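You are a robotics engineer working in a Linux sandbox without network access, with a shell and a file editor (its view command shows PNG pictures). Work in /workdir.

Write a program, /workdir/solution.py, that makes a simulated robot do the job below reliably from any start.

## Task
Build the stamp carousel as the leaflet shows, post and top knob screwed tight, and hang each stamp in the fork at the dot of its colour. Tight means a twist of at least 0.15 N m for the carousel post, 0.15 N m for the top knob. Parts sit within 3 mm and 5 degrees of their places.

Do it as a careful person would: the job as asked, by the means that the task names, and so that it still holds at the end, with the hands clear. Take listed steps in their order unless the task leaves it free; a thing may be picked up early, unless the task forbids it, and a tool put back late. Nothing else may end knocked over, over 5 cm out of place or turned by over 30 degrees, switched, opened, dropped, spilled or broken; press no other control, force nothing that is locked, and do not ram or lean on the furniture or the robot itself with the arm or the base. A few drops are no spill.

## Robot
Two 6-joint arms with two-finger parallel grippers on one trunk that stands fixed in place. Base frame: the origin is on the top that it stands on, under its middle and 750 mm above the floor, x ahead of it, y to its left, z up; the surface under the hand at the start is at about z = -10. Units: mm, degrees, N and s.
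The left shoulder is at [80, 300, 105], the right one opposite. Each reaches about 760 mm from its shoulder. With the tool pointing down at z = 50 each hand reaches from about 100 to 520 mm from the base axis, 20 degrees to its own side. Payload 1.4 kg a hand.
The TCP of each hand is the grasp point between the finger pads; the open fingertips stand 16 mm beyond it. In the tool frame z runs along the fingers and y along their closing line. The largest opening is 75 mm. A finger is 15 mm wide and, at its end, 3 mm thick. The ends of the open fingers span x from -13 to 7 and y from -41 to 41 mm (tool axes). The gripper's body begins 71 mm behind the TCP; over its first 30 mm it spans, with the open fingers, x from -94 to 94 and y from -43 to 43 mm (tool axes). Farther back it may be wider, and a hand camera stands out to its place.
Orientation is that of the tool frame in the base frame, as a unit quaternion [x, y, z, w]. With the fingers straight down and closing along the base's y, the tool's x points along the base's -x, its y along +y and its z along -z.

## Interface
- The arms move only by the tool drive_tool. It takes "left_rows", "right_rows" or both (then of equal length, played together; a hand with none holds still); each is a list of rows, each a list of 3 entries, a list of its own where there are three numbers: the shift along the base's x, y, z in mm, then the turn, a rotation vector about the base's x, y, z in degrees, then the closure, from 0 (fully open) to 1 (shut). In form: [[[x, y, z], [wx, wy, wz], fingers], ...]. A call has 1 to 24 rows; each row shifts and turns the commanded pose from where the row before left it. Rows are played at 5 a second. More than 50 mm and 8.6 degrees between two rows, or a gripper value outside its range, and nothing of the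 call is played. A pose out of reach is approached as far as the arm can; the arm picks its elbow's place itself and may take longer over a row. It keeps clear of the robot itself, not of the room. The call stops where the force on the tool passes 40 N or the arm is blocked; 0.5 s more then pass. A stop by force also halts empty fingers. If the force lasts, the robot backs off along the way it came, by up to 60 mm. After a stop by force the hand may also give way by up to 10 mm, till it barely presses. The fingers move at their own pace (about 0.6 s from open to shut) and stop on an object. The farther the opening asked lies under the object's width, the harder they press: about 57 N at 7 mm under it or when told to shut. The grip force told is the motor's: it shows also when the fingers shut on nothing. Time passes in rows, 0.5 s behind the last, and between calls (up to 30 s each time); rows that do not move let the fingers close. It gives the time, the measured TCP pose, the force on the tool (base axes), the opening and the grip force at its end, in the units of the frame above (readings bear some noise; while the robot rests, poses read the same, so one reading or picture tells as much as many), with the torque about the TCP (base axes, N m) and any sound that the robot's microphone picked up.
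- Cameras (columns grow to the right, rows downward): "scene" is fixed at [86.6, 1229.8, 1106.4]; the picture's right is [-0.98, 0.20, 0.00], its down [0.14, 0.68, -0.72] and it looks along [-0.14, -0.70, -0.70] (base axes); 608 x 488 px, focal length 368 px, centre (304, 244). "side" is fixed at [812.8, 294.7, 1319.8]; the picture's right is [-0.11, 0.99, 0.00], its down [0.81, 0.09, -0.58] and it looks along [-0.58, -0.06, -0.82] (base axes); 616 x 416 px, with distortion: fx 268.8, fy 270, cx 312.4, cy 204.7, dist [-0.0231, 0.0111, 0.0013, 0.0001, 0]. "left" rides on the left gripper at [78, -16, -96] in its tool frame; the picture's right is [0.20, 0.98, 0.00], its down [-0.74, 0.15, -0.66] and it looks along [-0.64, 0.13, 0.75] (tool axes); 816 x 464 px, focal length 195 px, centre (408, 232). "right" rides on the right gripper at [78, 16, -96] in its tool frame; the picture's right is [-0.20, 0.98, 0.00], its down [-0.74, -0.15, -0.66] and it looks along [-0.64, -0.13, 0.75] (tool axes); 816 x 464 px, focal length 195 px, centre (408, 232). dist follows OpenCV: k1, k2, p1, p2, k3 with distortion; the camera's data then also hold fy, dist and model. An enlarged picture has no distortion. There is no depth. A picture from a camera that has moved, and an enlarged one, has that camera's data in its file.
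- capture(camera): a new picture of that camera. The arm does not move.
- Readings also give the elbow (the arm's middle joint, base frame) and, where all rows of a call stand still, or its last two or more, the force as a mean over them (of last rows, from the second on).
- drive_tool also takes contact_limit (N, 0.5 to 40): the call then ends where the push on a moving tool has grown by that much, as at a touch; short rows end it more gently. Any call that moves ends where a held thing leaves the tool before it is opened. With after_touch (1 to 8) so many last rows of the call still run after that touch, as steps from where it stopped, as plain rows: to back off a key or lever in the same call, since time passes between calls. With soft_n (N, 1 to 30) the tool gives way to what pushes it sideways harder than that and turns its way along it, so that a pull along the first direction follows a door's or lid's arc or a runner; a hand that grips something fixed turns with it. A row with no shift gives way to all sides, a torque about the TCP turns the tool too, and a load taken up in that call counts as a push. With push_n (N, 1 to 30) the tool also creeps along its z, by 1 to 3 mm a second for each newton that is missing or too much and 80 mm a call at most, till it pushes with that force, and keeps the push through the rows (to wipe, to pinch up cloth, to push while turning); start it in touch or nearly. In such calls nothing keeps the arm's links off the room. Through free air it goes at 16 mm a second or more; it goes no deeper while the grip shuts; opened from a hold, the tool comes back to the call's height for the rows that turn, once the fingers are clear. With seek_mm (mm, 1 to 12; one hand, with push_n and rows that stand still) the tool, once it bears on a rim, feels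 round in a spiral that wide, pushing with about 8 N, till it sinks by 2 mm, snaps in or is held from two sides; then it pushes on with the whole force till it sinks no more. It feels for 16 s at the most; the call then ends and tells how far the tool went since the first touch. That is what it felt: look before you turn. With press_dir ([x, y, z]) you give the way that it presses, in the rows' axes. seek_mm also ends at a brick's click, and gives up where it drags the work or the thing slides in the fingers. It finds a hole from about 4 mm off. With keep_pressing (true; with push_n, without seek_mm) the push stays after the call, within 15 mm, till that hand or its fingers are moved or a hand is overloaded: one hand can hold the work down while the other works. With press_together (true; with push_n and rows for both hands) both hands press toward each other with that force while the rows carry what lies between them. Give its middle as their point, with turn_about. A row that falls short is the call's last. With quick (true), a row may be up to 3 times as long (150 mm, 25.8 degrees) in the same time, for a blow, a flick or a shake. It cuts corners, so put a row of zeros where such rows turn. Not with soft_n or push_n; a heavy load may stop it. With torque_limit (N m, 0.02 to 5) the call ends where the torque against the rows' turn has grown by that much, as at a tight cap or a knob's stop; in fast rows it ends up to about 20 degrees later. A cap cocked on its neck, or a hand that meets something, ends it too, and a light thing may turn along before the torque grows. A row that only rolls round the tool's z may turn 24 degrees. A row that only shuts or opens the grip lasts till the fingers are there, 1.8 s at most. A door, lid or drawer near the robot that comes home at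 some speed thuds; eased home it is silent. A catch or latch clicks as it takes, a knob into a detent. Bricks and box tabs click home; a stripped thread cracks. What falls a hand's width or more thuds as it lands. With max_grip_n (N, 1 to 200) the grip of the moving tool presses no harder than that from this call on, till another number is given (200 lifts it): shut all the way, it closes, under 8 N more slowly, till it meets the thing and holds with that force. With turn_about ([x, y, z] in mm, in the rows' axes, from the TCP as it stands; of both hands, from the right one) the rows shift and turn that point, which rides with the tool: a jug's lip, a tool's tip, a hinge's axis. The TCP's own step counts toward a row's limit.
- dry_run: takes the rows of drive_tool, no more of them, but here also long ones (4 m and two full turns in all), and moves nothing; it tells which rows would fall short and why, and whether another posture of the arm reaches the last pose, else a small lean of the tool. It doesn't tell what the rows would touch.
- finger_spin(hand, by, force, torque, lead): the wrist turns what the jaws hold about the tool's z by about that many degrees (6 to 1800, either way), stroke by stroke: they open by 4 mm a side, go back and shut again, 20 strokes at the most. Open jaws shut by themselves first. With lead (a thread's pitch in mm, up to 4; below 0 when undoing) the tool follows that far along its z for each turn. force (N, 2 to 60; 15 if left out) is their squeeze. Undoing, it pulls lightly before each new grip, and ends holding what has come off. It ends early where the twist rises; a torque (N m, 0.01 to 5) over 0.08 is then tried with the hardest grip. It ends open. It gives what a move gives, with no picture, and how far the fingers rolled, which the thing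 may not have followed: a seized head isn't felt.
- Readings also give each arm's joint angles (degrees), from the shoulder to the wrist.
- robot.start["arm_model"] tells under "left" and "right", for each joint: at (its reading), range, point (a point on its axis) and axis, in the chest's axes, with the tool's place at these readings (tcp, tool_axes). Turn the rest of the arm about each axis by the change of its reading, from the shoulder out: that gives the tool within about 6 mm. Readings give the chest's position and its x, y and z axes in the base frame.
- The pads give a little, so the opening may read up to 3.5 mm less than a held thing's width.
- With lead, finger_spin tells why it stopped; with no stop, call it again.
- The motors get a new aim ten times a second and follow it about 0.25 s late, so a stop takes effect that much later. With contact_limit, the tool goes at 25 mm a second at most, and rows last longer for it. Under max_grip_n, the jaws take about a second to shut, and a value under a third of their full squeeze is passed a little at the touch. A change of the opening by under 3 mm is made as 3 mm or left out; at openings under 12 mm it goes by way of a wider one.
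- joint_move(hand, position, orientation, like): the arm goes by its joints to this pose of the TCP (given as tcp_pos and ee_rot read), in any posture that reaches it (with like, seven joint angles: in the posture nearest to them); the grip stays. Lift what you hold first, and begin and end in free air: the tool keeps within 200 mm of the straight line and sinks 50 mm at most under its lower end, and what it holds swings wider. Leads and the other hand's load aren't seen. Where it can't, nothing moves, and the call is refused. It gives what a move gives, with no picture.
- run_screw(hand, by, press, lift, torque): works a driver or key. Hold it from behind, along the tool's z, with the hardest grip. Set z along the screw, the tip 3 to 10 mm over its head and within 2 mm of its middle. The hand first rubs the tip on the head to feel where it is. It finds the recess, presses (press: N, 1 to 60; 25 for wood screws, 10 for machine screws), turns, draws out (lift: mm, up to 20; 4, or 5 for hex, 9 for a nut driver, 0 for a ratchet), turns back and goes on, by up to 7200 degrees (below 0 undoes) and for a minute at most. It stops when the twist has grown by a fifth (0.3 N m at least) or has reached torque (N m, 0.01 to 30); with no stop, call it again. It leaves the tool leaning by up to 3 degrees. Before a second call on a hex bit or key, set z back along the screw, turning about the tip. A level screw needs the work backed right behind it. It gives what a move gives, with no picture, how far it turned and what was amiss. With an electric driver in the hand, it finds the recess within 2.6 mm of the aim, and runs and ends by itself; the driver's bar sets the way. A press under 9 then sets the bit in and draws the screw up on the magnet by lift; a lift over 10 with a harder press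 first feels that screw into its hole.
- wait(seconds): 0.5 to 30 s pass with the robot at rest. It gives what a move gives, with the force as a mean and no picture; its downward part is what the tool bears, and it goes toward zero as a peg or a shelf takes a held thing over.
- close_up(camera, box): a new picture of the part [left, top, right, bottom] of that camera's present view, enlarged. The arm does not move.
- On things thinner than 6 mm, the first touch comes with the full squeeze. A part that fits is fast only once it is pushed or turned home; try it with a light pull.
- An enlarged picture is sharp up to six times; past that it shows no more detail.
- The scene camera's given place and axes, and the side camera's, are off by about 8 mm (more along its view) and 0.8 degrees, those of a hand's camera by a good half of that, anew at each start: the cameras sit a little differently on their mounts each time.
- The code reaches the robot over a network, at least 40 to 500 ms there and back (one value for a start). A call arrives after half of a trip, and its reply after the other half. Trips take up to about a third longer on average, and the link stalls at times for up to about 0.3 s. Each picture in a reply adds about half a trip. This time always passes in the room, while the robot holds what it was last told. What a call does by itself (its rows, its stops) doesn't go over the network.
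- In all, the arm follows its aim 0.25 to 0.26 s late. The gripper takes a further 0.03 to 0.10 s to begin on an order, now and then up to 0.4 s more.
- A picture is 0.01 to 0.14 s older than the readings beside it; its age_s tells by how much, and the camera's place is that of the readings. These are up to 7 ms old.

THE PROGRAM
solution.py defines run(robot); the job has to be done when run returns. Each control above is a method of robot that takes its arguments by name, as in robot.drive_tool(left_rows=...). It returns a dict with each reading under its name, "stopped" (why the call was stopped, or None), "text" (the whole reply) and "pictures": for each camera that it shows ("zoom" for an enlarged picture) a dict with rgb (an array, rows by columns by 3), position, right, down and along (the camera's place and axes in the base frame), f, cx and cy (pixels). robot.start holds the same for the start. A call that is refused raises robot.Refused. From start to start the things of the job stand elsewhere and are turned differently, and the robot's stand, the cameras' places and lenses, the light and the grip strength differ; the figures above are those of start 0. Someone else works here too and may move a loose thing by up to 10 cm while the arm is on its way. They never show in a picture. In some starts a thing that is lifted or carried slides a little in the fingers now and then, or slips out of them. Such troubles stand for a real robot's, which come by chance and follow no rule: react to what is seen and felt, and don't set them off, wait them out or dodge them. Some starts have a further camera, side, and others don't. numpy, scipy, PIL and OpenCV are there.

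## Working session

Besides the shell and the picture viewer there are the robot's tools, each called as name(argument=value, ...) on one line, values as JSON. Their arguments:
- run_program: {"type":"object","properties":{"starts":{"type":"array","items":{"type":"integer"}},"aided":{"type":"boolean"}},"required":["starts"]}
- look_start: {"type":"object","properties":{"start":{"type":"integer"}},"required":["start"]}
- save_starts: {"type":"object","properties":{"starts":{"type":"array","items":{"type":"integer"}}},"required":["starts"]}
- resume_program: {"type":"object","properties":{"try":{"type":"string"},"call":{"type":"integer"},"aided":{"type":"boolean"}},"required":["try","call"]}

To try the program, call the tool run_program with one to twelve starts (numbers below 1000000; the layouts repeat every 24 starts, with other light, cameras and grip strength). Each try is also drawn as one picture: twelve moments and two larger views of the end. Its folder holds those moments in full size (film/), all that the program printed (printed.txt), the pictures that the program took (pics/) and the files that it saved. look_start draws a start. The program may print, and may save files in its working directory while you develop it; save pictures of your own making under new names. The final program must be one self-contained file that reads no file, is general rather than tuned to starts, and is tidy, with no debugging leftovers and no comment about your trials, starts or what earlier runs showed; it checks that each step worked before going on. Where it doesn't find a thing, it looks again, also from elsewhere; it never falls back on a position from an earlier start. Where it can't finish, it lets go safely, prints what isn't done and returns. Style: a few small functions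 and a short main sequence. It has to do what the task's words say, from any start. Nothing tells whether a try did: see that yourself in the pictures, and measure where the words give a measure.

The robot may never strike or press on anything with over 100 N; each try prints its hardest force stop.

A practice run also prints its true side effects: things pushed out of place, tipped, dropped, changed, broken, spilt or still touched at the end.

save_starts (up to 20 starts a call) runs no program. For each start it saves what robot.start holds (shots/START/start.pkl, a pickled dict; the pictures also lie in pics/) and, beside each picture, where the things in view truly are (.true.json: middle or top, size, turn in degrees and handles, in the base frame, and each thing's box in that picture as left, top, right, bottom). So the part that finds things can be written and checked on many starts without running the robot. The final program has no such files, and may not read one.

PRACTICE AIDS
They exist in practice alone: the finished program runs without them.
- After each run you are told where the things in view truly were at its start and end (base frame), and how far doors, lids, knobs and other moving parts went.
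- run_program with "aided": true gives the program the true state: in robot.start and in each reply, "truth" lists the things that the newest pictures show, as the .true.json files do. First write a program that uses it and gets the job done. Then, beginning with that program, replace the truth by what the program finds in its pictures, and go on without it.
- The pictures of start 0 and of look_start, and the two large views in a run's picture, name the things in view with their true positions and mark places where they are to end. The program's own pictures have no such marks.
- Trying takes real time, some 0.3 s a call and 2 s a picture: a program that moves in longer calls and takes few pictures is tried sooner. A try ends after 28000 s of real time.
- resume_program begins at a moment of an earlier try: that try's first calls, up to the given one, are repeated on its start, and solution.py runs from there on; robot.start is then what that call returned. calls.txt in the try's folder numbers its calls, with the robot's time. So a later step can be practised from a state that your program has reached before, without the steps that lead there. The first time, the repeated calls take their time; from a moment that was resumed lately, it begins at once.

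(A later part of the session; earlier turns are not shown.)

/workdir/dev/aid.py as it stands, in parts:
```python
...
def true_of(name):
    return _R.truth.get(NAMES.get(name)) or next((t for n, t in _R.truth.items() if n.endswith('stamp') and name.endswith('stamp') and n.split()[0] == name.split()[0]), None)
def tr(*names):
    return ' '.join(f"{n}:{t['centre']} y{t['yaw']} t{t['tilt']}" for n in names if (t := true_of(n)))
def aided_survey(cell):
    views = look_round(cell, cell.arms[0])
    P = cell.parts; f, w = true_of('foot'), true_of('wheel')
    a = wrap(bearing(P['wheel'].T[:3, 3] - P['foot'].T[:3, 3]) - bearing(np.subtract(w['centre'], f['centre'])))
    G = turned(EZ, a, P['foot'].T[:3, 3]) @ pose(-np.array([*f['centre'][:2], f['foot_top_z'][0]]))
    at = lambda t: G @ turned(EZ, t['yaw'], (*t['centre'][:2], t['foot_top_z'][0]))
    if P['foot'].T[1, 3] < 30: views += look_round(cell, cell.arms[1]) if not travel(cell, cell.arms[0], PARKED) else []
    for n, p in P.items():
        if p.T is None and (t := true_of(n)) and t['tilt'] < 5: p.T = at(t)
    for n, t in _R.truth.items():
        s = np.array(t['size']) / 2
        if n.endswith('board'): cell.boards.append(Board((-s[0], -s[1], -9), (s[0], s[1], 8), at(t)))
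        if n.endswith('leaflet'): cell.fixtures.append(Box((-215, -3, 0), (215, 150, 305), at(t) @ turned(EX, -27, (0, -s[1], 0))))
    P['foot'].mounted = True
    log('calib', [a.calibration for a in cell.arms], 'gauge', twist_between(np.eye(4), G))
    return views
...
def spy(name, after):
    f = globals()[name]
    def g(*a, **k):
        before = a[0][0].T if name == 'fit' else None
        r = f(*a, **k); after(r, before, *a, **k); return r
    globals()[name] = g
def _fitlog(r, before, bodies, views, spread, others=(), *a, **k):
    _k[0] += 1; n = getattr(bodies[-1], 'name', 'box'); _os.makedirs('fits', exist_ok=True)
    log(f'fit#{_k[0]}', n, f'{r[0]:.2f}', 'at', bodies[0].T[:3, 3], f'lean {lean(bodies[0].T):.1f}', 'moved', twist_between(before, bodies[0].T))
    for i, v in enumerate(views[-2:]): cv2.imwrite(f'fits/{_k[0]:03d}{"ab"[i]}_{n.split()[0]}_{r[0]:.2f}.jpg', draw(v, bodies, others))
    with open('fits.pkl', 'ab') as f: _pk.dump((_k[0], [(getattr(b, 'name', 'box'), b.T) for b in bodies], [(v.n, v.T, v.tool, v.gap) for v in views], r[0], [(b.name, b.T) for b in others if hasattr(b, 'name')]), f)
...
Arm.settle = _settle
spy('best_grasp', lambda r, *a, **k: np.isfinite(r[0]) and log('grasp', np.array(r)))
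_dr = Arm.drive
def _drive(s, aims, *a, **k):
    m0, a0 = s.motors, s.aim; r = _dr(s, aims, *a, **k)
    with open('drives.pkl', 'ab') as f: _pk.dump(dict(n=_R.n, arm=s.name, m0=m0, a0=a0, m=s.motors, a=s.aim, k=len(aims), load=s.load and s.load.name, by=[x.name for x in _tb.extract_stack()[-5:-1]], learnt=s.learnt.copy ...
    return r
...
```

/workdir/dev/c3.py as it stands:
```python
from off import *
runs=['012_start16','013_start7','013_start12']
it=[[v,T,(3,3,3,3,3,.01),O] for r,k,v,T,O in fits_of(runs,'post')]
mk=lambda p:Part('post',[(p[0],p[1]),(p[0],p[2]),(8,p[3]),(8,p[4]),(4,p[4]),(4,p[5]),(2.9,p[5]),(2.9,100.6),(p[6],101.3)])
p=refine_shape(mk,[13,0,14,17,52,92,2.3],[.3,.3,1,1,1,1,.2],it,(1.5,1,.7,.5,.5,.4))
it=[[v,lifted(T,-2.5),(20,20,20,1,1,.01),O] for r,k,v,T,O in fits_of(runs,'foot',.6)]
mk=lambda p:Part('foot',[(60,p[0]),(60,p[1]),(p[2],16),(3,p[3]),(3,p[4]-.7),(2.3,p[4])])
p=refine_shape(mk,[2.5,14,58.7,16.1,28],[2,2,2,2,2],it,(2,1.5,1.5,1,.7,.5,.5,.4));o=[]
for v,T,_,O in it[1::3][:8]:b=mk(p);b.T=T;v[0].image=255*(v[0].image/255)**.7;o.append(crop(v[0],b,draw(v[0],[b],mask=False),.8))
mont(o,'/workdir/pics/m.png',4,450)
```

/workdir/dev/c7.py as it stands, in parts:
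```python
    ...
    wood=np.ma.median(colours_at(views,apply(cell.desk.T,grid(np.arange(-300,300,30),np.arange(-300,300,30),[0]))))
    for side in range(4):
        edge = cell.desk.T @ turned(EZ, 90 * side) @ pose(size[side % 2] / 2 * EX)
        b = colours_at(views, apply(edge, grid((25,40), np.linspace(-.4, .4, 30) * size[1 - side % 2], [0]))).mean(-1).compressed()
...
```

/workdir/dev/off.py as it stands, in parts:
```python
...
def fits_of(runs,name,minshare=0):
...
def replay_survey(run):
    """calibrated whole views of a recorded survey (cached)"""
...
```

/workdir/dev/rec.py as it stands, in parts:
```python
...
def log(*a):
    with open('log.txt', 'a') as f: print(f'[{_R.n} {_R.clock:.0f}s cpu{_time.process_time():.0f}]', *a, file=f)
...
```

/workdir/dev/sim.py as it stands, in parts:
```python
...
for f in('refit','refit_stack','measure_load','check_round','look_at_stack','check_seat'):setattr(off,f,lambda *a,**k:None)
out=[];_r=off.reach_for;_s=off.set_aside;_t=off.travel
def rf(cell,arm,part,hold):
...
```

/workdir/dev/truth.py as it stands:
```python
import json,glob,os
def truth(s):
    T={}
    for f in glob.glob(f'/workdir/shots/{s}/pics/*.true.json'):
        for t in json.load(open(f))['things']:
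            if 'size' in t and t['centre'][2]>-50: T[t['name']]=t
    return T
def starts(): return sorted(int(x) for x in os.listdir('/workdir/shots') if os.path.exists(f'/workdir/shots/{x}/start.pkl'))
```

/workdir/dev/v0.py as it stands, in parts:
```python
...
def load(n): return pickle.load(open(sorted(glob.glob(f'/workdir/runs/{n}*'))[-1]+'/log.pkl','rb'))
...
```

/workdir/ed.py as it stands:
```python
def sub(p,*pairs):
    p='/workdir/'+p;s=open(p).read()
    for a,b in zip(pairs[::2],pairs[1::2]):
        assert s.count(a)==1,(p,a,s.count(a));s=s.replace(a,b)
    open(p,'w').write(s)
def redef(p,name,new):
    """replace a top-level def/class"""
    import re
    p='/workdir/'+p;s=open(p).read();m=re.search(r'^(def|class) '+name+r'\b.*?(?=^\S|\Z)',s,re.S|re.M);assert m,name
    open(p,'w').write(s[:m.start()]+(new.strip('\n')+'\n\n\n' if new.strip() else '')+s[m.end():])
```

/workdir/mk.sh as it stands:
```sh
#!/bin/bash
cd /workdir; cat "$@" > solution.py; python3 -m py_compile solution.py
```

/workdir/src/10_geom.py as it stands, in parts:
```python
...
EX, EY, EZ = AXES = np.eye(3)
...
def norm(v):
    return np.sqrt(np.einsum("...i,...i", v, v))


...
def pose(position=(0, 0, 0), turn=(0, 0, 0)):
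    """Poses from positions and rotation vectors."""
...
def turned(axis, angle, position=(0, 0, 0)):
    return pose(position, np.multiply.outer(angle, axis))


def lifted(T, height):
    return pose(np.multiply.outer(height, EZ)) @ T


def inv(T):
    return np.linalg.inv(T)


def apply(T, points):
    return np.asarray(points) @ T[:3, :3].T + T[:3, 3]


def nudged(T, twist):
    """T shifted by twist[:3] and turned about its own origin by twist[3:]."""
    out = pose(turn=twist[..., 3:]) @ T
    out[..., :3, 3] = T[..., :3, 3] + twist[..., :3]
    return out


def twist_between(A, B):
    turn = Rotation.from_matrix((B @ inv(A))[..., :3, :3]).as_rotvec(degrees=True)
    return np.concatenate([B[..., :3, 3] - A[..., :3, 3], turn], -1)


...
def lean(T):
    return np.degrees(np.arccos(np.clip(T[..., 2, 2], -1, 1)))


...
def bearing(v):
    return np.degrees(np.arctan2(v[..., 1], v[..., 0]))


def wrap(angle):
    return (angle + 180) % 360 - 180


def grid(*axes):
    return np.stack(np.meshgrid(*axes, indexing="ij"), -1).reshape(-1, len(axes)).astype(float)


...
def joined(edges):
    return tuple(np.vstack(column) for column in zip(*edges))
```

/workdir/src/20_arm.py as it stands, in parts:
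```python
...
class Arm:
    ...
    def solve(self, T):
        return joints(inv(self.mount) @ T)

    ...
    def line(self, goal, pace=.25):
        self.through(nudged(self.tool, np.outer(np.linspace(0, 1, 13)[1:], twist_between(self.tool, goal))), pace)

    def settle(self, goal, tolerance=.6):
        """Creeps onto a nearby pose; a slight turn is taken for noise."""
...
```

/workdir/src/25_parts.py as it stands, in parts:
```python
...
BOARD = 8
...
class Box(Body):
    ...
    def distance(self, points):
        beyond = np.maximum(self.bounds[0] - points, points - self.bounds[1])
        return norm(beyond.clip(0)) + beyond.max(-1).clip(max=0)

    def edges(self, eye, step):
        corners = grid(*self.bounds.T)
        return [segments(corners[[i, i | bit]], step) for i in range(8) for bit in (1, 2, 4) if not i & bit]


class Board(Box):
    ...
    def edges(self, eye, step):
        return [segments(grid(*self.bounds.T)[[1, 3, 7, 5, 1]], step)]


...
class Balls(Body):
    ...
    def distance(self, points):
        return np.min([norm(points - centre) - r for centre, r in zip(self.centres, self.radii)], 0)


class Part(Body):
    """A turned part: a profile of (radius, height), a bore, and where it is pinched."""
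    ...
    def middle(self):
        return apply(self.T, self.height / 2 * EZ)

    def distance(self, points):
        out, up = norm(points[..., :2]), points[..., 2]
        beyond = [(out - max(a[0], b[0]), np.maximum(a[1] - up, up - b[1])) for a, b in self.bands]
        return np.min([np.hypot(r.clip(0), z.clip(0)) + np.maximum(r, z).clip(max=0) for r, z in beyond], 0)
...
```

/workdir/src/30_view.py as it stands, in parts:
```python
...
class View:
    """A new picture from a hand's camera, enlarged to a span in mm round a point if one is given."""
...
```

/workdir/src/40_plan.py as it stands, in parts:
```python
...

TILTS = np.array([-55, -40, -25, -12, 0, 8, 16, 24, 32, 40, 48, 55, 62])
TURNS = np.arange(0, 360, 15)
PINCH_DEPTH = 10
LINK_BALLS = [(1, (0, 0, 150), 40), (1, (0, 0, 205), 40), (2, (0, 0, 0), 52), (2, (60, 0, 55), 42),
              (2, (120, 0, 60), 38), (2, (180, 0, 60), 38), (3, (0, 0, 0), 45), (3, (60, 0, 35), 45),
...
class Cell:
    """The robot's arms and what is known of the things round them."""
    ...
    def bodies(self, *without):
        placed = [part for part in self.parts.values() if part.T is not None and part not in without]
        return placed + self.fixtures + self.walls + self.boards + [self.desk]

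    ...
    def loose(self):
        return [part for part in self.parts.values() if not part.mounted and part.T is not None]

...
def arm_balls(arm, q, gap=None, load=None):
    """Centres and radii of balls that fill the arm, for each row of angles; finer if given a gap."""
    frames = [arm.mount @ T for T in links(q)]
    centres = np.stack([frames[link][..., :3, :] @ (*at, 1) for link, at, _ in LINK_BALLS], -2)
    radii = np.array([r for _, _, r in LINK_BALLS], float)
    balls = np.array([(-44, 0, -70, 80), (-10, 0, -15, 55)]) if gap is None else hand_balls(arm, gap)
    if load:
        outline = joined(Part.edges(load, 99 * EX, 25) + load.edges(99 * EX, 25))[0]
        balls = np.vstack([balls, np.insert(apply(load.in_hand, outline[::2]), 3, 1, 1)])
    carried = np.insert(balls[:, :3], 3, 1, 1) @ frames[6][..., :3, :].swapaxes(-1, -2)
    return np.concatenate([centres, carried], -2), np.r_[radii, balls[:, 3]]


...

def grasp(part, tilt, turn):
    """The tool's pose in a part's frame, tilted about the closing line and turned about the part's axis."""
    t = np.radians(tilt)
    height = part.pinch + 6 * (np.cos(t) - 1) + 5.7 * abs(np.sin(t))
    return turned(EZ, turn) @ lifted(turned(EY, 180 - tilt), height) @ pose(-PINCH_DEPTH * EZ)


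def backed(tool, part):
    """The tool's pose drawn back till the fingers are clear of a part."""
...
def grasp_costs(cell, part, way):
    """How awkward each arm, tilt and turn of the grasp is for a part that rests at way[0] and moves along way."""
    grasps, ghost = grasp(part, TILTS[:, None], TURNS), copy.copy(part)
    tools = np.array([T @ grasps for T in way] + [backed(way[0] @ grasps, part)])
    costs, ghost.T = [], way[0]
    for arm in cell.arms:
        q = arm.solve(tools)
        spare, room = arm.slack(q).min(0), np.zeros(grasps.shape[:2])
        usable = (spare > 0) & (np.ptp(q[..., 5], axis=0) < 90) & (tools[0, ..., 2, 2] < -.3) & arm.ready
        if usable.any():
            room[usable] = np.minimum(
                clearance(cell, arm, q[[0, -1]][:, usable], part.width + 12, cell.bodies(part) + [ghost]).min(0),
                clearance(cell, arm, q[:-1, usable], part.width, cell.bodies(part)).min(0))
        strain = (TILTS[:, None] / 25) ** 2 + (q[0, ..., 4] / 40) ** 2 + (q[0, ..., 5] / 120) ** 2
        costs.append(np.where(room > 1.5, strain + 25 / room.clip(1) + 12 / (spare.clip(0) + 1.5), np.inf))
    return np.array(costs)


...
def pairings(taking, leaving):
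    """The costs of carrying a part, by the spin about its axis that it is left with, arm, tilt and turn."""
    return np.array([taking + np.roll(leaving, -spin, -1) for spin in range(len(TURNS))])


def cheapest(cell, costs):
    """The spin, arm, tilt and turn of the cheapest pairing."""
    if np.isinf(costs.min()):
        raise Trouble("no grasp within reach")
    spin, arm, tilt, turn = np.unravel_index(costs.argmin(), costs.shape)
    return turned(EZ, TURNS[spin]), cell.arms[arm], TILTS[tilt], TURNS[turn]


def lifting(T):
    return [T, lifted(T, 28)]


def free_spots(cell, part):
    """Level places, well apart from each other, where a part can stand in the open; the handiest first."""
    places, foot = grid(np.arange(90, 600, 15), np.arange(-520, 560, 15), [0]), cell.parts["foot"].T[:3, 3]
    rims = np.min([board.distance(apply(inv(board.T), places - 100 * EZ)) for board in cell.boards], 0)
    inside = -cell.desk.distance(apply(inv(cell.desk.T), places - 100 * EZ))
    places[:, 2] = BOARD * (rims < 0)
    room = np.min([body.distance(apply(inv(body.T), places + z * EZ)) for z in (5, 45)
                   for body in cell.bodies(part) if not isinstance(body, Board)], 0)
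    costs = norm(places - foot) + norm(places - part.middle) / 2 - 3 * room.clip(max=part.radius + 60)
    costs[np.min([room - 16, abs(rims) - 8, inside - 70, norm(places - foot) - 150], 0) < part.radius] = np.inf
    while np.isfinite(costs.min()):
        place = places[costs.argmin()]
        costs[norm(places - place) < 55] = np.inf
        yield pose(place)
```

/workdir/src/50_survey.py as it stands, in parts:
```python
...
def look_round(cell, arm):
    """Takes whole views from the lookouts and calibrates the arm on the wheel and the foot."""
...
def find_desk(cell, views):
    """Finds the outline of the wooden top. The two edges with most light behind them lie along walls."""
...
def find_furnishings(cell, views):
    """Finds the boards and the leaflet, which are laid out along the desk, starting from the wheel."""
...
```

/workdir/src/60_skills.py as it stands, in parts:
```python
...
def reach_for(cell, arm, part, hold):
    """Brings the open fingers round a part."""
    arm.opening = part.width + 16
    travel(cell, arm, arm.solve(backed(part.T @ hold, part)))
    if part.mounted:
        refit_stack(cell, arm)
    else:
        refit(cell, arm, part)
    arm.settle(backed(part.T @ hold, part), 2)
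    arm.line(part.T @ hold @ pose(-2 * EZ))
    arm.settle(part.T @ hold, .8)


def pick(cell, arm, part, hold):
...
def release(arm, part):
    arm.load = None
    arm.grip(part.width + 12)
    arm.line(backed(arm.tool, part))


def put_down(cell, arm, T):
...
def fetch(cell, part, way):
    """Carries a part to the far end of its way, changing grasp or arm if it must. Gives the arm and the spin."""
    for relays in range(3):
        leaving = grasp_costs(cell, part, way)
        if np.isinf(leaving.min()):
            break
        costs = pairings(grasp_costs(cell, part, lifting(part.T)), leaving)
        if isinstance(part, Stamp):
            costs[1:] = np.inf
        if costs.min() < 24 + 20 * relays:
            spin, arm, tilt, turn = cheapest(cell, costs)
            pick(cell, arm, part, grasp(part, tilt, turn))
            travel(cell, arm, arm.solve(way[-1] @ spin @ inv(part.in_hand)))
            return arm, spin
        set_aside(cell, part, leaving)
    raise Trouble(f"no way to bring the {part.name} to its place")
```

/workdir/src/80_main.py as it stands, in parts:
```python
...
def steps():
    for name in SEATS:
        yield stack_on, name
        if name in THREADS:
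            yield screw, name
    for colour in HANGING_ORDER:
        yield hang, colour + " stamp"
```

```bash
cd /workdir && python3 - <<'E'
from ed import *
sub('src/40_plan.py','[-55, -40, -25, -12, 0, 8, 16, 24, 32, 40, 48, 55, 62]','[-90, -70, -55, -40, -25, -12, 0, 8, 16, 24, 32, 40, 48, 55, 62, 70, 80, 90, 105, 120]',
'PINCH_DEPTH = 10\n','','[backed(way[0] @ grasps, part)]','[way[0] @ backed(grasps, part)]')
redef('src/40_plan.py','grasp','''
def grasp(part, tilt, turn):
    """The tool's pose in a part's frame, tilted about the closing line and turned about the part's axis."""
    cos, sin = np.cos(np.radians(tilt)), abs(np.sin(np.radians(tilt)))
    overlap = 6 - 2 * sin ** 2
    height = part.pinch - 6 + overlap * cos + 5.7 * sin
    return turned(EZ, turn) @ lifted(turned(EY, 180 - tilt), height) @ lifted(np.eye(4), overlap - 16)
''')
redef('src/40_plan.py','backed','''
def backed(hold, part):
    """A grasp drawn back till the fingers are clear of the part."""
    beyond = (part.height - part.pinch) * hold[..., 2, 2] ** 2 + 14 * hold[..., 2, 0] ** 2
    return hold @ lifted(np.eye(4), -22 - beyond)
''')
redef('src/40_plan.py','free_spots','''
def free_spots(cell, part, radius):
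    """Level places in the open, well apart from each other; the handiest for a part first."""
    places, foot = grid(np.arange(90, 600, 15), np.arange(-520, 560, 15), [0]), cell.parts["foot"].T[:3, 3]
    outside, *rims = (board.distance(apply(inv(board.T), places - 150 * EZ)) for board in [cell.desk] + cell.boards)
    places[:, 2] = BOARD * (np.min(rims, 0) < 0)
    room = np.min([body.distance(apply(inv(body.T), places + z * EZ)) for z in (5, 45)
                   for body in cell.bodies(part) if not isinstance(body, Board)], 0)
    costs = norm(places - foot) + norm(places - part.middle) / 2 - 3 * room.clip(max=radius + 60)
    costs[np.min([room - 16, *np.abs(rims) - 6, -outside - 70], 0) < radius] = np.inf
    costs[norm(places - foot) < 170] += 300
    while np.isfinite(costs.min()):
        place = places[costs.argmin()]
        costs[norm(places - place) < 55] = np.inf
        yield pose(place)


def laid(part, spot, swing):
    """A part's pose when put on a spot as it lies, but swung round the vertical."""
    T = nudged(part.T, np.r_[0, 0, 0, 0, 0, swing])
    lowest = apply(T, part.outline())[:, 2].min()
    return spot @ pose(-np.r_[apply(T, part.height / 2 * EZ)[:2], lowest]) @ T
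''')
sub('src/40_plan.py','''        outline = joined(Part.edges(load, 99 * EX, 25) + load.edges(99 * EX, 25))[0]
        balls = np.vstack([balls, np.insert(apply(load.in_hand, outline[::2]), 3, 1, 1)])''','''        balls = np.vstack([balls, np.insert(apply(load.in_hand, load.outline()[::2]), 3, 1, 1)])''')
sub('src/25_parts.py','''        return apply(self.T, self.height / 2 * EZ)
''','''        return apply(self.T, self.height / 2 * EZ)

    def outline(self):
        return np.unique(joined(Part.edges(self, 99 * EX, 20) + self.edges(99 * EX, 20))[0], axis=0)
''')
redef('src/60_skills.py','set_aside','''
def standing_options(cell, part, taking, leaving):
    for rank, spot in zip(range(12), free_spots(cell, part, part.radius)):
        there = grasp_costs(cell, part, lifting(spot))
        onward = pairings(there, there if leaving is None else leaving).min((1, 2, 3), keepdims=True).clip(max=99)
        onward = onward[-np.arange(len(TURNS))] if isinstance(part, Stamp) and leaving is not None else onward.min()
        yield pairings(taking, there) + onward + rank / 2, spot


def lying_options(cell, part, taking):
    for rank, spot in zip(range(4), free_spots(cell, part, part.height / 2)):
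        upright = grasp_costs(cell, part, lifting(spot))
        for T in (laid(part, spot, swing) for swing in range(0, 360, 45)):
            there = grasp_costs(cell, part, lifting(T))
            yield (taking + there)[None] + min(pairings(there, upright).min(), 99) + rank / 2, T


def set_aside(cell, part, leaving=None):
    """Stands a part on a free spot, fit for the grasps of leaving; or at least lays it there more handily."""
    taking = grasp_costs(cell, part, lifting(part.T))
    options = [(taking[None] + np.inf, None), *standing_options(cell, part, taking, leaving)]
    if lean(part.T) > 60:
        options += lying_options(cell, part, taking)
    costs, T = min(options, key=lambda option: option[0].min())
    spin, arm, tilt, turn = cheapest(cell, costs)
    pick(cell, arm, part, grasp(part, tilt, turn))
    put_down(cell, arm, T @ spin)
''')
sub('src/60_skills.py','arm.solve(backed(part.T @ hold, part))','arm.solve(part.T @ backed(hold, part))','arm.settle(backed(part.T @ hold, part), 2)','arm.settle(part.T @ backed(hold, part), 2)',
'arm.line(backed(arm.tool, part))','arm.line(part.T @ backed(inv(part.T) @ arm.tool, part))','range(3):\n        leaving','range(4):\n        leaving')
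E
cd dev; cat > simall.sh <<'E'
a=("$@"); h=$((${#a[@]}/2)); export OMP_NUM_THREADS=1 OPENBLAS_NUM_THREADS=1
(python3 sim.py ${a[@]:0:$h} > /tmp/a.txt 2>&1 &  python3 sim.py ${a[@]:$h} >/tmp/b.txt 2>&1; wait); cat /tmp/a.txt /tmp/b.txt | sed -E 's/ [a-z@]+:([LR](0|8|16|24|32|-12))?( |$)/ /g; s/ [a-z@]+:([LR](0|8|16|24|32|-12))?( |$)/ /g; s/ [a-z@]+:([LR](0|8|16|24|32|-12))?( |$)/ /g;s/ [a-z@]+:([LR](0|8|16|24|32|-12))?( |$)/ /g;s/ [a-z@]+:([LR](0|8|16|24|32|-12))?( |$)/ /g'
E
bash simall.sh $(python3 -c "
from truth import *
print(*starts())") | awk 'NF>2'
```

```text
0  pos:(posL105)L55 whe:(bluL0)L24 yel:(blaL8)L8 gre:(greL-70)L8 8s
1  pos:R-55 whe:(bluR8)R24 spa:(spaR24)R24 yel:(whiR8)R8 7s
2  pos:(posL80)R55 kno:R40 yel:(whiR8)R16 gre:(blaR8)R16 whi:R-25 pur:(purR80)R48 9s
3  gre:(bluL8)L16 pur:(purL24)L16 4s
4  whe:(blaR8)R24 4s
5  whe:(blaR8)R24 yel:(whiR8)R8 gre:(bluR0)R8 5s
6  @:R40 5s
7  spa:(spaL24)L24 yel:(blaL8)L8 4s
8  yel:(whiL8)L8 gre:(bluL8)L8 4s
9  pos:(posL120)L55 whe:(bluL8)(whiL8)L40 5s
11  pos:(pos!!no grasp within reach ['fetch', 'sa', 'set_aside', 'cheapest'] 1s
12  whe:(whiL-70)L24 spa:(spaL24)L24 gre:(bluL8)L8 7s
13  pos:(posL90)L48 spa:(spaL24)L24 yel:(blaL8)L16 ora:(oraL0)L16 whi:(whiL-55)L16 9s
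14  pos:(posL-55)L16 whe:(blaL8)L24 spa:(spaL24)L24 gre:(bluL8)L16 whi:(whiL16)L16 6s
15  pos:L55 gre:(blaL8)L8 4s
16  whe:(blaL8)L24 spa:(spaL24)L24 4s
17  pos:(posL105)L55 4s
18  whe:(blaL8)L24 spa:(spaL24)L24 gre:(greL32)L8 ora:(oraL-40)L16 6s
19  spa:(spaR24)R24 kno:R40 yel:(blaR8)R8 ora:(oraR-55)R8 8s
20  whe:(blaL-40)L16 whi:L-25 pur:(pur!!no grasp within reach ['fetch', 'sa', 'set_aside', 'cheapest'] 6s
21  whe:(bluL8)L32 red:(redL90)L48 5s
22  whe:(blaL8)L32 gre:(bluL8)(greL-55)L8 7s
23  pos:R55 @:!!no free way for the arm ['rf', 'reach_for', 'travel', 'travel'] 1s
24  pos:L-55 whe:(bluL0)L24 yel:(blaL8)L8 gre:(greL-70)L8 7s
25  pos:(posR120)L48 whe:(bluR8)R24 yel:(whiR8)R8 7s
26  pos:(posR120)(posL80)L55 whe:(whe!!no grasp within reach ['fetch', 'sa', 'set_aside', 'cheapest'] 3s
27  gre:(bluL16)L16 pur:(purL24)L16 4s
28  pos:R48 @:R40 col:(col!!no grasp within reach ['fetch', 'sa', 'set_aside', 'cheapest'] 1s
29  whe:(blaR8)R16 yel:(whiR8)R0 gre:(bluR8)R8 6s
30  @:R40 5s
31  yel:(blaL8)L8 3s
33  pos:L-55 whe:(bluL8)(whiL8)L40 spa:(spaL24)L24 4s
35  pos:(pos!!no grasp within reach ['fetch', 'sa', 'set_aside', 'cheapest'] 1s
36  whe:(whiL-70)L24 gre:(bluL8)L16 6s
37  pos:(posL90)L48 yel:(blaL8)L16 ora:(oraL0)L16 whi:(whiL-90)(whiL-40)L16 9s
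38  pos:(posL120)L55 whe:(blaL8)L24 gre:(bluL8)L16 whi:(whiL16)L16 5s
39  pos:L55 gre:(blaL8)L8 3s
41  pos:(posL105)L55 4s
42  whe:(blaL8)L24 ora:(oraL-40)L16 4s
43  kno:R40 yel:(blaR8)R8 ora:(oraR-55)R8 6s
44  whe:(blaL-40)L16 pur:(purL90)(purL62)L8 8s
45  whe:(bluL8)L32 red:(redL-55)L8 4s
46  col:L40 whe:(blaL8)L32 gre:(bluL8)(greL-55)L8 6s
47  whe:(blaR8)R24 ora:(oraR70)R40 8s
48  pos:L-55 whe:(bluL0)L24 yel:(blaL8)L8 gre:(greL62)L8 7s
49  pos:(pos!!no grasp within reach ['fetch', 'sa', 'set_aside', 'cheapest'] 2s
50  pos:(posR-70)R-55 kno:R40 yel:(whiR8)R16 gre:(blaR8)R8 whi:R-25 pur:(purR55)R16 10s
51  gre:(bluL16)L16 3s
52  whe:(blaR8)R24 spa:(spaR24)R24 5s
53  whe:(blaR8)R24 spa:(spaR24)R24 yel:(whiR8)R8 gre:(bluR0)R8 7s
54  col:L-40 4s
55  yel:(blaL8)L8 4s
56  yel:(whiL8)L8 gre:(bluL8)L8 4s
57  pos:(posL120)L55 whe:(bluL8)(whiL8)L40 5s
59  pos:(pos!!no grasp within reach ['fetch', 'sa', 'set_aside', 'cheapest'] 1s
60  whe:(whiL-70)L24 gre:(bluL8)L8 6s
67  spa:(spaR24)R24 kno:R40 yel:(blaR8)R8 6s
71  whe:(blaR8)R24 ora:(oraR70)R40 7s
73  pos:(pos!!no grasp within reach ['fetch', 'sa', 'set_aside', 'cheapest'] 2s
74  pos:(posL-90)L-55 spa:(spaR24)R24 kno:R40 yel:(whiR8)R16 gre:(blaR8)R16 whi:R-25 pur:(purR80)R48 10s
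76  pos:R48 @:R40 col:(col!!no grasp within reach ['fetch', 'sa', 'set_aside', 'cheapest'] 1s
77  whe:(blaR8)R24 yel:(whiR8)R8 gre:(bluR0)R8 6s
78  @:R40 5s
91  yel:(blaR8)R8 ora:(oraR-55)R8 5s
95  pos:R55 @:!!no free way for the arm ['rf', 'reach_for', 'travel', 'travel'] 1s
97  pos:R-55 whe:(bluR8)R24 yel:(whiR8)R8 5s
98  pos:(posR-70)R-55 kno:R40 yel:(whiR8)R16 gre:(blaR8)R16 whi:R-25 pur:(purR55)R16 9s
100  whe:(blaR8)R24 3s
101  whe:(blaR8)R24 spa:(spaR24)R24 yel:(whiR8)R8 gre:(bluR0)R8 7s
115  kno:R40 yel:(blaR8)R8 ora:(oraR62)!!no free way for the arm ['fetch', 'pick', 'rf', 'reach_for', 'travel'] 6s
119  pos:R55 @:!!no free way for the arm ['rf', 'reach_for', 'travel', 'travel'] 1s
121  pos:R-55 whe:(bluR8)R24 yel:(whiR8)R8 5s
122  pos:(posL-90)L-55 kno:R40 yel:(whiR8)R16 gre:(blaR8)R16 whi:R-25 pur:(purR55)R16 9s
124  pos:R48 @:R40 col:(col!!no grasp within reach ['fetch', 'sa', 'set_aside', 'cheapest'] 1s
125  whe:(blaR8)R24 spa:(spaR24)R24 yel:(whiR8)R8 gre:(bluR0)R8 7s
```

```bash
cd /workdir
python3 - <<'E'
from ed import *
redef('dev/aid.py','aided_survey','''
def true_pose(cell, n):
    t = true_of(n); return cell.G @ turned(EZ, t['yaw'] - 90 * (n == 'wheel'), (*t['centre'][:2], t['foot_top_z'][0]))
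def gauge(cell):
    P = cell.parts; f, w = true_of('foot'), true_of('wheel')
    a = wrap(bearing(P['wheel'].T[:3, 3] - P['foot'].T[:3, 3]) - bearing(np.subtract(w['centre'], f['centre'])))
    cell.G = turned(EZ, a, P['foot'].T[:3, 3]) @ pose(-np.array([*f['centre'][:2], f['foot_top_z'][0]]))
def aided_survey(cell):
    views = look_round(cell, cell.arms[0]); P = cell.parts; gauge(cell); _R.cell = cell
    find_desk(cell, views); find_furnishings(cell, views)
    if P['foot'].T[1, 3] < 60: views += look_round(cell, cell.arms[1])
    for n, p in P.items():
        if p.T is None and (t := true_of(n)) and t['tilt'] < 5: p.T = true_pose(cell, n)
    P['foot'].mounted = True
    log('calib', [a.calibration for a in cell.arms], 'gauge', twist_between(np.eye(4), cell.G))
''')
sub('dev/aid.py',"spy('best_grasp', lambda r, *a, **k: np.isfinite(r[0]) and log('grasp', np.array(r)))","""spy('cheapest', lambda r, _, c, costs: log('grasp', r[1].name, r[2], r[3], f'cost {costs.min():.0f}'))
def traced(name):
    f = globals()[name]
    def g(*a, **k):
        part = next((x for x in a if isinstance(x, Part)), None) or a[0].load; r = f(*a, **k); log('did', name, tr(part.name)); return r
    globals()[name] = g
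for _n in ('pick', 'set_aside', 'stack_on', 'screw', 'hang'): traced(_n)""","learnt=s.learnt.copy(), ","tool=s.tool, gap=s.gap, ")
sub('dev/aid.py',"'moved', twist_between(before, bodies[0].T))","'moved', twist_between(before, bodies[0].T).round(1), _err(bodies[-1]))","def _fitlog(","""def _err(b):
    t = hasattr(_R, 'cell') and hasattr(b, 'name') and true_of(b.name)
    return f"err {(b.middle - apply(_R.cell.G, t['centre'])).round()} y{wrap(bearing(b.T[:3, 0]) - bearing(true_pose(_R.cell, b.name)[:3, 0])) * (type(b) != Part):.0f} t{t['tilt']}" if t else ''
def _fitlog(""","'at', bodies[0].T[:3, 3],","'at', bodies[0].T[:3, 3].round(1),")
E
cat > dev/f3.py <<'E'

@harness
def run(robot):
    cell = Cell(robot); aided_survey(cell)
    for step, name in steps():
        part = cell.parts[name]
        for k in range(2):
            try:
                step(cell, part); break
            except Trouble as e:
                log('TROUBLE', e, [x.name for x in _tb.extract_tb(e.__traceback__) if len(x.name) > 2]); print(name, e)
                if any(a.load for a in cell.arms) or k: return
                if part.mounted: break
                for a in cell.arms:
                    if a.ready: View(a)
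                for p in cell.loose(): p.T = true_pose(cell, p.name)
E
./mk.sh src/*.py dev/rec.py dev/aid.py dev/f3.py
```

```text
(no output)
```

run_program(starts=[7,8,16,4,5], aided=true)

```text
start 7: the program ran to its end; ended at 5 s after 6 calls; force stops 0; side effects: none; picture: runs/014_start7/film.png
truly, at the start (base frame, mm): carousel foot middle [370.0, 164.0, 5.0], turned 63.0 degrees; brass collar middle [445.0, 259.0, 4.0], turned -120.0 degrees; red urgent stamp middle [179.0, -6.0, 29.0], turned -139.0 degrees; blue copy stamp middle [196.0, 89.0, 29.0], turned -139.0 degrees; green paid stamp middle [230.0, -58.0, 29.0], turned -175.0 degrees; yellow draft stamp middle [157.0, 134.0, 29.0], turned -139.0 degrees; purple filed stamp middle [151.0, 33.0, 29.0], turned -54.0 degrees; white sent stamp middle [273.0, -26.0, 29.0], turned -25.0 degrees; orange void stamp middle [55.0, 89.0, 29.0], turned 176.0 degrees; black checked stamp middle [302.0, 61.0, 21.0], turned 124.0 degrees; stamp wheel middle [573.0, 310.0, 8.0], turned -136.0 degrees; nylon spacer middle [471.0, 500.0, -5.0], turned 70.0 degrees; carousel post middle [556.0, 173.0, 49.0], turned -136.0 degrees; top knob middle [532.0, 480.0, 11.0], turned 32.0 degrees; carousel parts board middle [542.0, 316.0, 0.0], turned -136.0 degrees; carousel leaflet middle [537.0, -37.0, 123.0], turned -139.0 degrees
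truly, at the end (base frame, mm): carousel foot middle [370.0, 164.0, 5.0], turned 63.0 degrees; brass collar middle [445.0, 259.0, 4.0], turned -120.0 degrees; red urgent stamp middle [179.0, -6.0, 29.0], turned -139.0 degrees; blue copy stamp middle [196.0, 89.0, 29.0], turned -139.0 degrees; green paid stamp middle [230.0, -58.0, 29.0], turned -175.0 degrees; yellow draft stamp middle [157.0, 134.0, 29.0], turned -139.0 degrees; purple filed stamp middle [151.0, 33.0, 29.0], turned -54.0 degrees; white sent stamp middle [273.0, -26.0, 29.0], turned -25.0 degrees; orange void stamp middle [55.0, 89.0, 29.0], turned 176.0 degrees; black checked stamp middle [302.0, 61.0, 21.0], turned 124.0 degrees; stamp wheel middle [573.0, 310.0, 8.0], turned -136.0 degrees; nylon spacer middle [471.0, 500.0, -5.0], turned 70.0 degrees; carousel post middle [556.0, 173.0, 49.0], turned -136.0 degrees; top knob middle [532.0, 480.0, 11.0], turned 32.0 degrees; carousel parts board middle [542.0, 316.0, 0.0], turned -136.0 degrees; stamp board middle [188.0, 41.0, -5.0], turned -139.0 degrees
err
    return f"err {(b.middle - apply(_R.cell.G, t['centre'])).round()} y{wrap(bearing(b.T[:3, 0]) - bearing(true_pose(_R.cell, b.name)[:3, 0])) * (type(b) != Part):.0f} t{t['tilt']}" if t else ''
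                                    ^^^^^^^^^
AttributeError: 'function' object has no attribute 'G'

start 8: the program ran to its end; ended at 5 s after 6 calls; force stops 0; side effects: none; picture: runs/014_start8/film.png
truly, at the start (base frame, mm): carousel foot middle [319.0, 211.0, 5.0], turned 168.0 degrees; brass collar middle [357.0, 369.0, 5.0], turned -133.0 degrees; red urgent stamp middle [154.0, -22.0, 29.0], turned -48.0 degrees; blue copy stamp middle [202.0, 151.0, 21.0], turned 128.0 degrees; green paid stamp middle [213.0, -60.0, 29.0], turned -133.0 degrees; yellow draft stamp middle [132.0, 118.0, 29.0], turned -133.0 degrees; purple filed stamp middle [125.0, 22.0, 29.0], turned -133.0 degrees; white sent stamp middle [297.0, 66.0, 21.0], turned -89.0 degrees; orange void stamp middle [-21.0, 129.0, 21.0], turned -21.0 degrees; black checked stamp middle [197.0, 11.0, 29.0], turned 63.0 degrees; stamp wheel middle [520.0, 353.0, 9.0], turned -133.0 degrees; nylon spacer middle [439.0, 479.0, 4.0], turned 13.0 degrees; carousel post middle [510.0, 215.0, 50.0], turned -133.0 degrees; top knob middle [397.0, 525.0, 4.0], turned -160.0 degrees; carousel parts board middle [488.0, 357.0, 1.0], turned -133.0 degrees; carousel leaflet middle [514.0, -16.0, 124.0], turned -130.0 degrees
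truly, at the end (base frame, mm): carousel foot middle [319.0, 211.0, 5.0], turned 168.0 degrees; brass collar middle [357.0, 369.0, 5.0], turned -133.0 degrees; red urgent stamp middle [154.0, -22.0, 29.0], turned -48.0 degrees; blue copy stamp middle [202.0, 151.0, 21.0], turned 128.0 degrees; green paid stamp middle [213.0, -60.0, 29.0], turned -133.0 degrees; yellow draft stamp middle [132.0, 118.0, 29.0], turned -133.0 degrees; purple filed stamp middle [125.0, 22.0, 29.0], turned -133.0 degrees; white sent stamp middle [297.0, 66.0, 21.0], turned -89.0 degrees; orange void stamp middle [-21.0, 129.0, 21.0], turned -21.0 degrees; black checked stamp middle [197.0, 11.0, 29.0], turned 63.0 degrees; stamp wheel middle [520.0, 353.0, 9.0], turned -133.0 degrees; nylon spacer middle [439.0, 479.0, 4.0], turned 13.0 degrees; carousel post middle [510.0, 215.0, 50.0], turned -133.0 degrees; top knob middle [397.0, 525.0, 4.0], turned -160.0 degrees; carousel parts board middle [488.0, 357.0, 1.0], turned -133.0 degrees; stamp board middle [173.0, 29.0, -5.0], turned -133.0 degrees
err
    return f"err {(b.middle - apply(_R.cell.G, t['centre'])).round()} y{wrap(bearing(b.T[:3, 0]) - bearing(true_pose(_R.cell, b.name)[:3, 0])) * (type(b) != Part):.0f} t{t['tilt']}" if t else ''
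                                    ^^^^^^^^^
AttributeError: 'function' object has no attribute 'G'

start 16: the program ran to its end; ended at 6 s after 6 calls; force stops 0; side effects: none; picture: runs/014_start16/film.png
truly, at the start (base frame, mm): carousel foot middle [378.0, 122.0, 9.0], turned -134.0 degrees; brass collar middle [416.0, 262.0, 8.0], turned 111.0 degrees; red urgent stamp middle [168.0, -48.0, 33.0], turned -140.0 degrees; blue copy stamp middle [203.0, 62.0, 33.0], turned 0.0 degrees; green paid stamp middle [206.0, -94.0, 33.0], turned -140.0 degrees; yellow draft stamp middle [149.0, 93.0, 33.0], turned -140.0 degrees; purple filed stamp middle [130.0, -2.0, 33.0], turned -140.0 degrees; white sent stamp middle [265.0, -78.0, 33.0], turned 123.0 degrees; orange void stamp middle [-7.0, 154.0, 25.0], turned -15.0 degrees; black checked stamp middle [303.0, 31.0, 25.0], turned -47.0 degrees; stamp wheel middle [564.0, 275.0, 12.0], turned -140.0 degrees; nylon spacer middle [495.0, 421.0, 7.0], turned 59.0 degrees; carousel post middle [536.0, 139.0, 53.0], turned -140.0 degrees; top knob middle [456.0, 494.0, 7.0], turned 150.0 degrees; carousel parts board middle [534.0, 283.0, 4.0], turned -140.0 degrees; carousel leaflet middle [480.0, -106.0, 127.0], turned -144.0 degrees
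truly, at the end (base frame, mm): carousel foot middle [378.0, 122.0, 9.0], turned -134.0 degrees; brass collar middle [416.0, 262.0, 8.0], turned 111.0 degrees; red urgent stamp middle [168.0, -48.0, 33.0], turned -140.0 degrees; blue copy stamp middle [203.0, 62.0, 33.0], turned 0.0 degrees; green paid stamp middle [206.0, -94.0, 33.0], turned -140.0 degrees; yellow draft stamp middle [149.0, 93.0, 33.0], turned -140.0 degrees; purple filed stamp middle [130.0, -2.0, 33.0], turned -140.0 degrees; white sent stamp middle [265.0, -78.0, 33.0], turned 123.0 degrees; orange void stamp middle [-7.0, 154.0, 25.0], turned -15.0 degrees; black checked stamp middle [303.0, 31.0, 25.0], turned -47.0 degrees; stamp wheel middle [564.0, 275.0, 12.0], turned -140.0 degrees; nylon spacer middle [495.0, 421.0, 7.0], turned 59.0 degrees; carousel post middle [536.0, 139.0, 53.0], turned -140.0 degrees; top knob middle [456.0, 494.0, 7.0], turned 150.0 degrees; carousel parts board middle [534.0, 283.0, 4.0], turned -140.0 degrees; carousel leaflet middle [480.0, -106.0, 127.0], turned -144.0 degrees
err
    return f"err {(b.middle - apply(_R.cell.G, t['centre'])).round()} y{wrap(bearing(b.T[:3, 0]) - bearing(true_pose(_R.cell, b.name)[:3, 0])) * (type(b) != Part):.0f} t{t['tilt']}" if t else ''
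                                    ^^^^^^^^^
AttributeError: 'function' object has no attribute 'G'

start 4: the program ran to its end; ended at 5 s after 6 calls; force stops 0; side effects: none; picture: runs/014_start4/film.png
truly, at the start (base frame, mm): carousel foot middle [323.0, -141.0, 9.0], turned -111.0 degrees; brass collar middle [352.0, -17.0, 9.0], turned -43.0 degrees; red urgent stamp middle [351.0, -418.0, 33.0], turned -72.0 degrees; blue copy stamp middle [302.0, -331.0, 33.0], turned -92.0 degrees; green paid stamp middle [405.0, -420.0, 33.0], turned 67.0 degrees; yellow draft stamp middle [242.0, -329.0, 33.0], turned -92.0 degrees; purple filed stamp middle [300.0, -407.0, 33.0], turned -92.0 degrees; white sent stamp middle [422.0, -335.0, 33.0], turned -92.0 degrees; orange void stamp middle [170.0, -461.0, 25.0], turned 97.0 degrees; black checked stamp middle [323.0, -257.0, 25.0], turned 149.0 degrees; stamp wheel middle [384.0, 102.0, 13.0], turned -92.0 degrees; carousel post middle [466.0, -9.0, 54.0], turned -92.0 degrees; top knob middle [268.0, 104.0, 16.0], turned 1.0 degrees; stamp board middle [331.0, -370.0, -1.0], turned -92.0 degrees; carousel parts board middle [357.0, 85.0, 5.0], turned -92.0 degrees; carousel leaflet middle [617.0, -182.0, 128.0], turned -91.0 degrees
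truly, at the end (base frame, mm): carousel foot middle [323.0, -141.0, 9.0], turned -111.0 degrees; brass collar middle [352.0, -17.0, 9.0], turned -43.0 degrees; red urgent stamp middle [351.0, -418.0, 33.0], turned -72.0 degrees; blue copy stamp middle [302.0, -331.0, 33.0], turned -92.0 degrees; green paid stamp middle [405.0, -420.0, 33.0], turned 67.0 degrees; yellow draft stamp middle [242.0, -329.0, 33.0], turned -92.0 degrees; purple filed stamp middle [300.0, -407.0, 33.0], turned -92.0 degrees; white sent stamp middle [422.0, -335.0, 33.0], turned -92.0 degrees; orange void stamp middle [170.0, -461.0, 25.0], turned 97.0 degrees; black checked stamp middle [323.0, -257.0, 25.0], turned 149.0 degrees; stamp wheel middle [384.0, 102.0, 13.0], turned -92.0 degrees; carousel post middle [466.0, -9.0, 54.0], turned -92.0 degrees; top knob middle [268.0, 104.0, 16.0], turned 1.0 degrees; stamp board middle [331.0, -370.0, -1.0], turned -92.0 degrees; carousel leaflet middle [617.0, -182.0, 128.0], turned -91.0 degrees; carousel parts board middle [357.0, 85.0, 5.0], turned -92.0 degrees
err
    return f"err {(b.middle - apply(_R.cell.G, t['centre'])).round()} y{wrap(bearing(b.T[:3, 0]) - bearing(true_pose(_R.cell, b.name)[:3, 0])) * (type(b) != Part):.0f} t{t['tilt']}" if t else ''
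                                    ^^^^^^^^^
AttributeError: 'function' object has no attribute 'G'

start 5: the program ran to its end; ended at 6 s after 6 calls; force stops 0; side effects: none; picture: runs/014_start5/film.png
truly, at the start (base frame, mm): carousel foot middle [332.0, -119.0, 10.0], turned -91.0 degrees; red urgent stamp middle [377.0, -373.0, 34.0], turned -87.0 degrees; blue copy stamp middle [272.0, -225.0, 26.0], turned -114.0 degrees; green paid stamp middle [449.0, -401.0, 34.0], turned 67.0 degrees; yellow draft stamp middle [254.0, -302.0, 34.0], turned -87.0 degrees; purple filed stamp middle [325.0, -409.0, 34.0], turned 174.0 degrees; white sent stamp middle [412.0, -222.0, 26.0], turned -66.0 degrees; orange void stamp middle [149.0, -443.0, 26.0], turned -152.0 degrees; black checked stamp middle [333.0, -225.0, 26.0], turned 22.0 degrees; stamp wheel middle [360.0, 138.0, 14.0], turned -87.0 degrees; nylon spacer middle [212.0, 122.0, 9.0], turned -30.0 degrees; carousel post middle [451.0, 34.0, 55.0], turned -87.0 degrees; top knob middle [236.0, 177.0, 17.0], turned 74.0 degrees; stamp board middle [345.0, -336.0, 0.0], turned -87.0 degrees; carousel parts board middle [335.0, 119.0, 6.0], turned -87.0 degrees; red tape gun middle [306.0, -378.0, -130.0], turned 3.0 degrees
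truly, at the end (base frame, mm): carousel foot middle [332.0, -119.0, 10.0], turned -91.0 degrees; brass collar middle [275.0, -26.0, 2.0], turned -122.0 degrees; red urgent stamp middle [377.0, -373.0, 34.0], turned -87.0 degrees; blue copy stamp middle [272.0, -225.0, 26.0], turned -114.0 degrees; green paid stamp middle [449.0, -401.0, 34.0], turned 67.0 degrees; yellow draft stamp middle [254.0, -302.0, 34.0], turned -87.0 degrees; purple filed stamp middle [325.0, -409.0, 34.0], turned 174.0 degrees; white sent stamp middle [412.0, -222.0, 26.0], turned -66.0 degrees; orange void stamp middle [149.0, -443.0, 26.0], turned -152.0 degrees; black checked stamp middle [333.0, -225.0, 26.0], turned 22.0 degrees; stamp wheel middle [360.0, 138.0, 14.0], turned -87.0 degrees; nylon spacer middle [212.0, 122.0, 9.0], turned -30.0 degrees; carousel post middle [451.0, 34.0, 55.0], turned -87.0 degrees; top knob middle [236.0, 177.0, 17.0], turned 74.0 degrees; stamp board middle [345.0, -336.0, 0.0], turned -87.0 degrees; carousel parts board middle [335.0, 119.0, 6.0], turned -87.0 degrees
err
    return f"err {(b.middle - apply(_R.cell.G, t['centre'])).round()} y{wrap(bearing(b.T[:3, 0]) - bearing(true_pose(_R.cell, b.name)[:3, 0])) * (type(b) != Part):.0f} t{t['tilt']}" if t else ''
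                                    ^^^^^^^^^
AttributeError: 'function' object has no attribute 'G'
```

```bash
cd /workdir && sed -i "s/hasattr(_R, 'cell')/'cell' in vars(_R)/" dev/aid.py && ./mk.sh src/*.py dev/rec.py dev/aid.py dev/f3.py; python3 -m pyflakes solution.py 2>&1 | head
```

```text
python3.13: No module named pyflakes
```

run_program(starts=[8,5], aided=true)

```text
start 8: the program ran to its end; ended at 36 s after 32 calls; force stops 0; side effects: none; picture: runs/015_start8/film.png
truly, at the start (base frame, mm): carousel foot middle [319.0, 211.0, 5.0], turned 168.0 degrees; brass collar middle [357.0, 369.0, 5.0], turned -133.0 degrees; red urgent stamp middle [154.0, -22.0, 29.0], turned -48.0 degrees; blue copy stamp middle [202.0, 151.0, 21.0], turned 128.0 degrees; green paid stamp middle [213.0, -60.0, 29.0], turned -133.0 degrees; yellow draft stamp middle [132.0, 118.0, 29.0], turned -133.0 degrees; purple filed stamp middle [125.0, 22.0, 29.0], turned -133.0 degrees; white sent stamp middle [297.0, 66.0, 21.0], turned -89.0 degrees; orange void stamp middle [-21.0, 129.0, 21.0], turned -21.0 degrees; black checked stamp middle [197.0, 11.0, 29.0], turned 63.0 degrees; stamp wheel middle [520.0, 353.0, 9.0], turned -133.0 degrees; nylon spacer middle [439.0, 479.0, 4.0], turned 13.0 degrees; carousel post middle [510.0, 215.0, 50.0], turned -133.0 degrees; top knob middle [397.0, 525.0, 4.0], turned -160.0 degrees; carousel parts board middle [488.0, 357.0, 1.0], turned -133.0 degrees; carousel leaflet middle [514.0, -16.0, 124.0], turned -130.0 degrees
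truly, at the end (base frame, mm): carousel foot middle [319.0, 211.0, 5.0], turned 168.0 degrees; brass collar middle [357.0, 369.0, 5.0], turned -133.0 degrees; red urgent stamp middle [154.0, -22.0, 29.0], turned -48.0 degrees; blue copy stamp middle [202.0, 151.0, 21.0], turned 128.0 degrees; green paid stamp middle [213.0, -60.0, 29.0], turned -133.0 degrees; yellow draft stamp middle [132.0, 118.0, 29.0], turned -133.0 degrees; purple filed stamp middle [125.0, 22.0, 29.0], turned -133.0 degrees; white sent stamp middle [297.0, 66.0, 21.0], turned -89.0 degrees; orange void stamp middle [-21.0, 129.0, 21.0], turned -21.0 degrees; black checked stamp middle [197.0, 11.0, 29.0], turned 63.0 degrees; stamp wheel middle [520.0, 353.0, 9.0], turned -133.0 degrees; nylon spacer middle [439.0, 479.0, 4.0], turned 13.0 degrees; carousel post middle [510.0, 215.0, 50.0], turned -133.0 degrees; top knob middle [397.0, 525.0, 4.0], turned -160.0 degrees; stamp board middle [173.0, 29.0, -5.0], turned -133.0 degrees; carousel parts board middle [488.0, 357.0, 1.0], turned -133.0 degrees
post no way to bring the post to its place
post no way to bring the post to its place

start 5: the program ran to its end; ended at 180 s after 109 calls; force stops 0; side effects: car post is still touched; picture: runs/015_start5/film.png
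truly, at the start (base frame, mm): carousel foot middle [332.0, -119.0, 10.0], turned -91.0 degrees; red urgent stamp middle [377.0, -373.0, 34.0], turned -87.0 degrees; blue copy stamp middle [272.0, -225.0, 26.0], turned -114.0 degrees; green paid stamp middle [449.0, -401.0, 34.0], turned 67.0 degrees; yellow draft stamp middle [254.0, -302.0, 34.0], turned -87.0 degrees; purple filed stamp middle [325.0, -409.0, 34.0], turned 174.0 degrees; white sent stamp middle [412.0, -222.0, 26.0], turned -66.0 degrees; orange void stamp middle [149.0, -443.0, 26.0], turned -152.0 degrees; black checked stamp middle [333.0, -225.0, 26.0], turned 22.0 degrees; stamp wheel middle [360.0, 138.0, 14.0], turned -87.0 degrees; nylon spacer middle [212.0, 122.0, 9.0], turned -30.0 degrees; carousel post middle [451.0, 34.0, 55.0], turned -87.0 degrees; top knob middle [236.0, 177.0, 17.0], turned 74.0 degrees; stamp board middle [345.0, -336.0, 0.0], turned -87.0 degrees; carousel parts board middle [335.0, 119.0, 6.0], turned -87.0 degrees; red tape gun middle [306.0, -378.0, -130.0], turned 3.0 degrees
truly, at the end (base frame, mm): carousel foot middle [332.0, -119.0, 10.0], turned -91.0 degrees; brass collar middle [275.0, -26.0, 2.0], turned -122.0 degrees; red urgent stamp middle [377.0, -373.0, 34.0], turned -87.0 degrees; blue copy stamp middle [272.0, -225.0, 26.0], turned -114.0 degrees; green paid stamp middle [449.0, -401.0, 34.0], turned 67.0 degrees; yellow draft stamp middle [254.0, -302.0, 34.0], turned -87.0 degrees; purple filed stamp middle [325.0, -409.0, 34.0], turned 174.0 degrees; white sent stamp middle [412.0, -222.0, 26.0], turned -66.0 degrees; orange void stamp middle [149.0, -443.0, 26.0], turned -152.0 degrees; black checked stamp middle [333.0, -225.0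, 26.0], turned 22.0 degrees; stamp wheel middle [360.0, 138.0, 14.0], turned -87.0 degrees; nylon spacer middle [212.0, 122.0, 9.0], turned -30.0 degrees; carousel post middle [337.0, -115.0, 75.0], turned -89.0 degrees; top knob middle [236.0, 177.0, 17.0], turned 74.0 degrees; stamp board middle [345.0, -336.0, 0.0], turned -87.0 degrees; carousel parts board middle [335.0, 119.0, 6.0], turned -87.0 degrees
post the post does not go down
```

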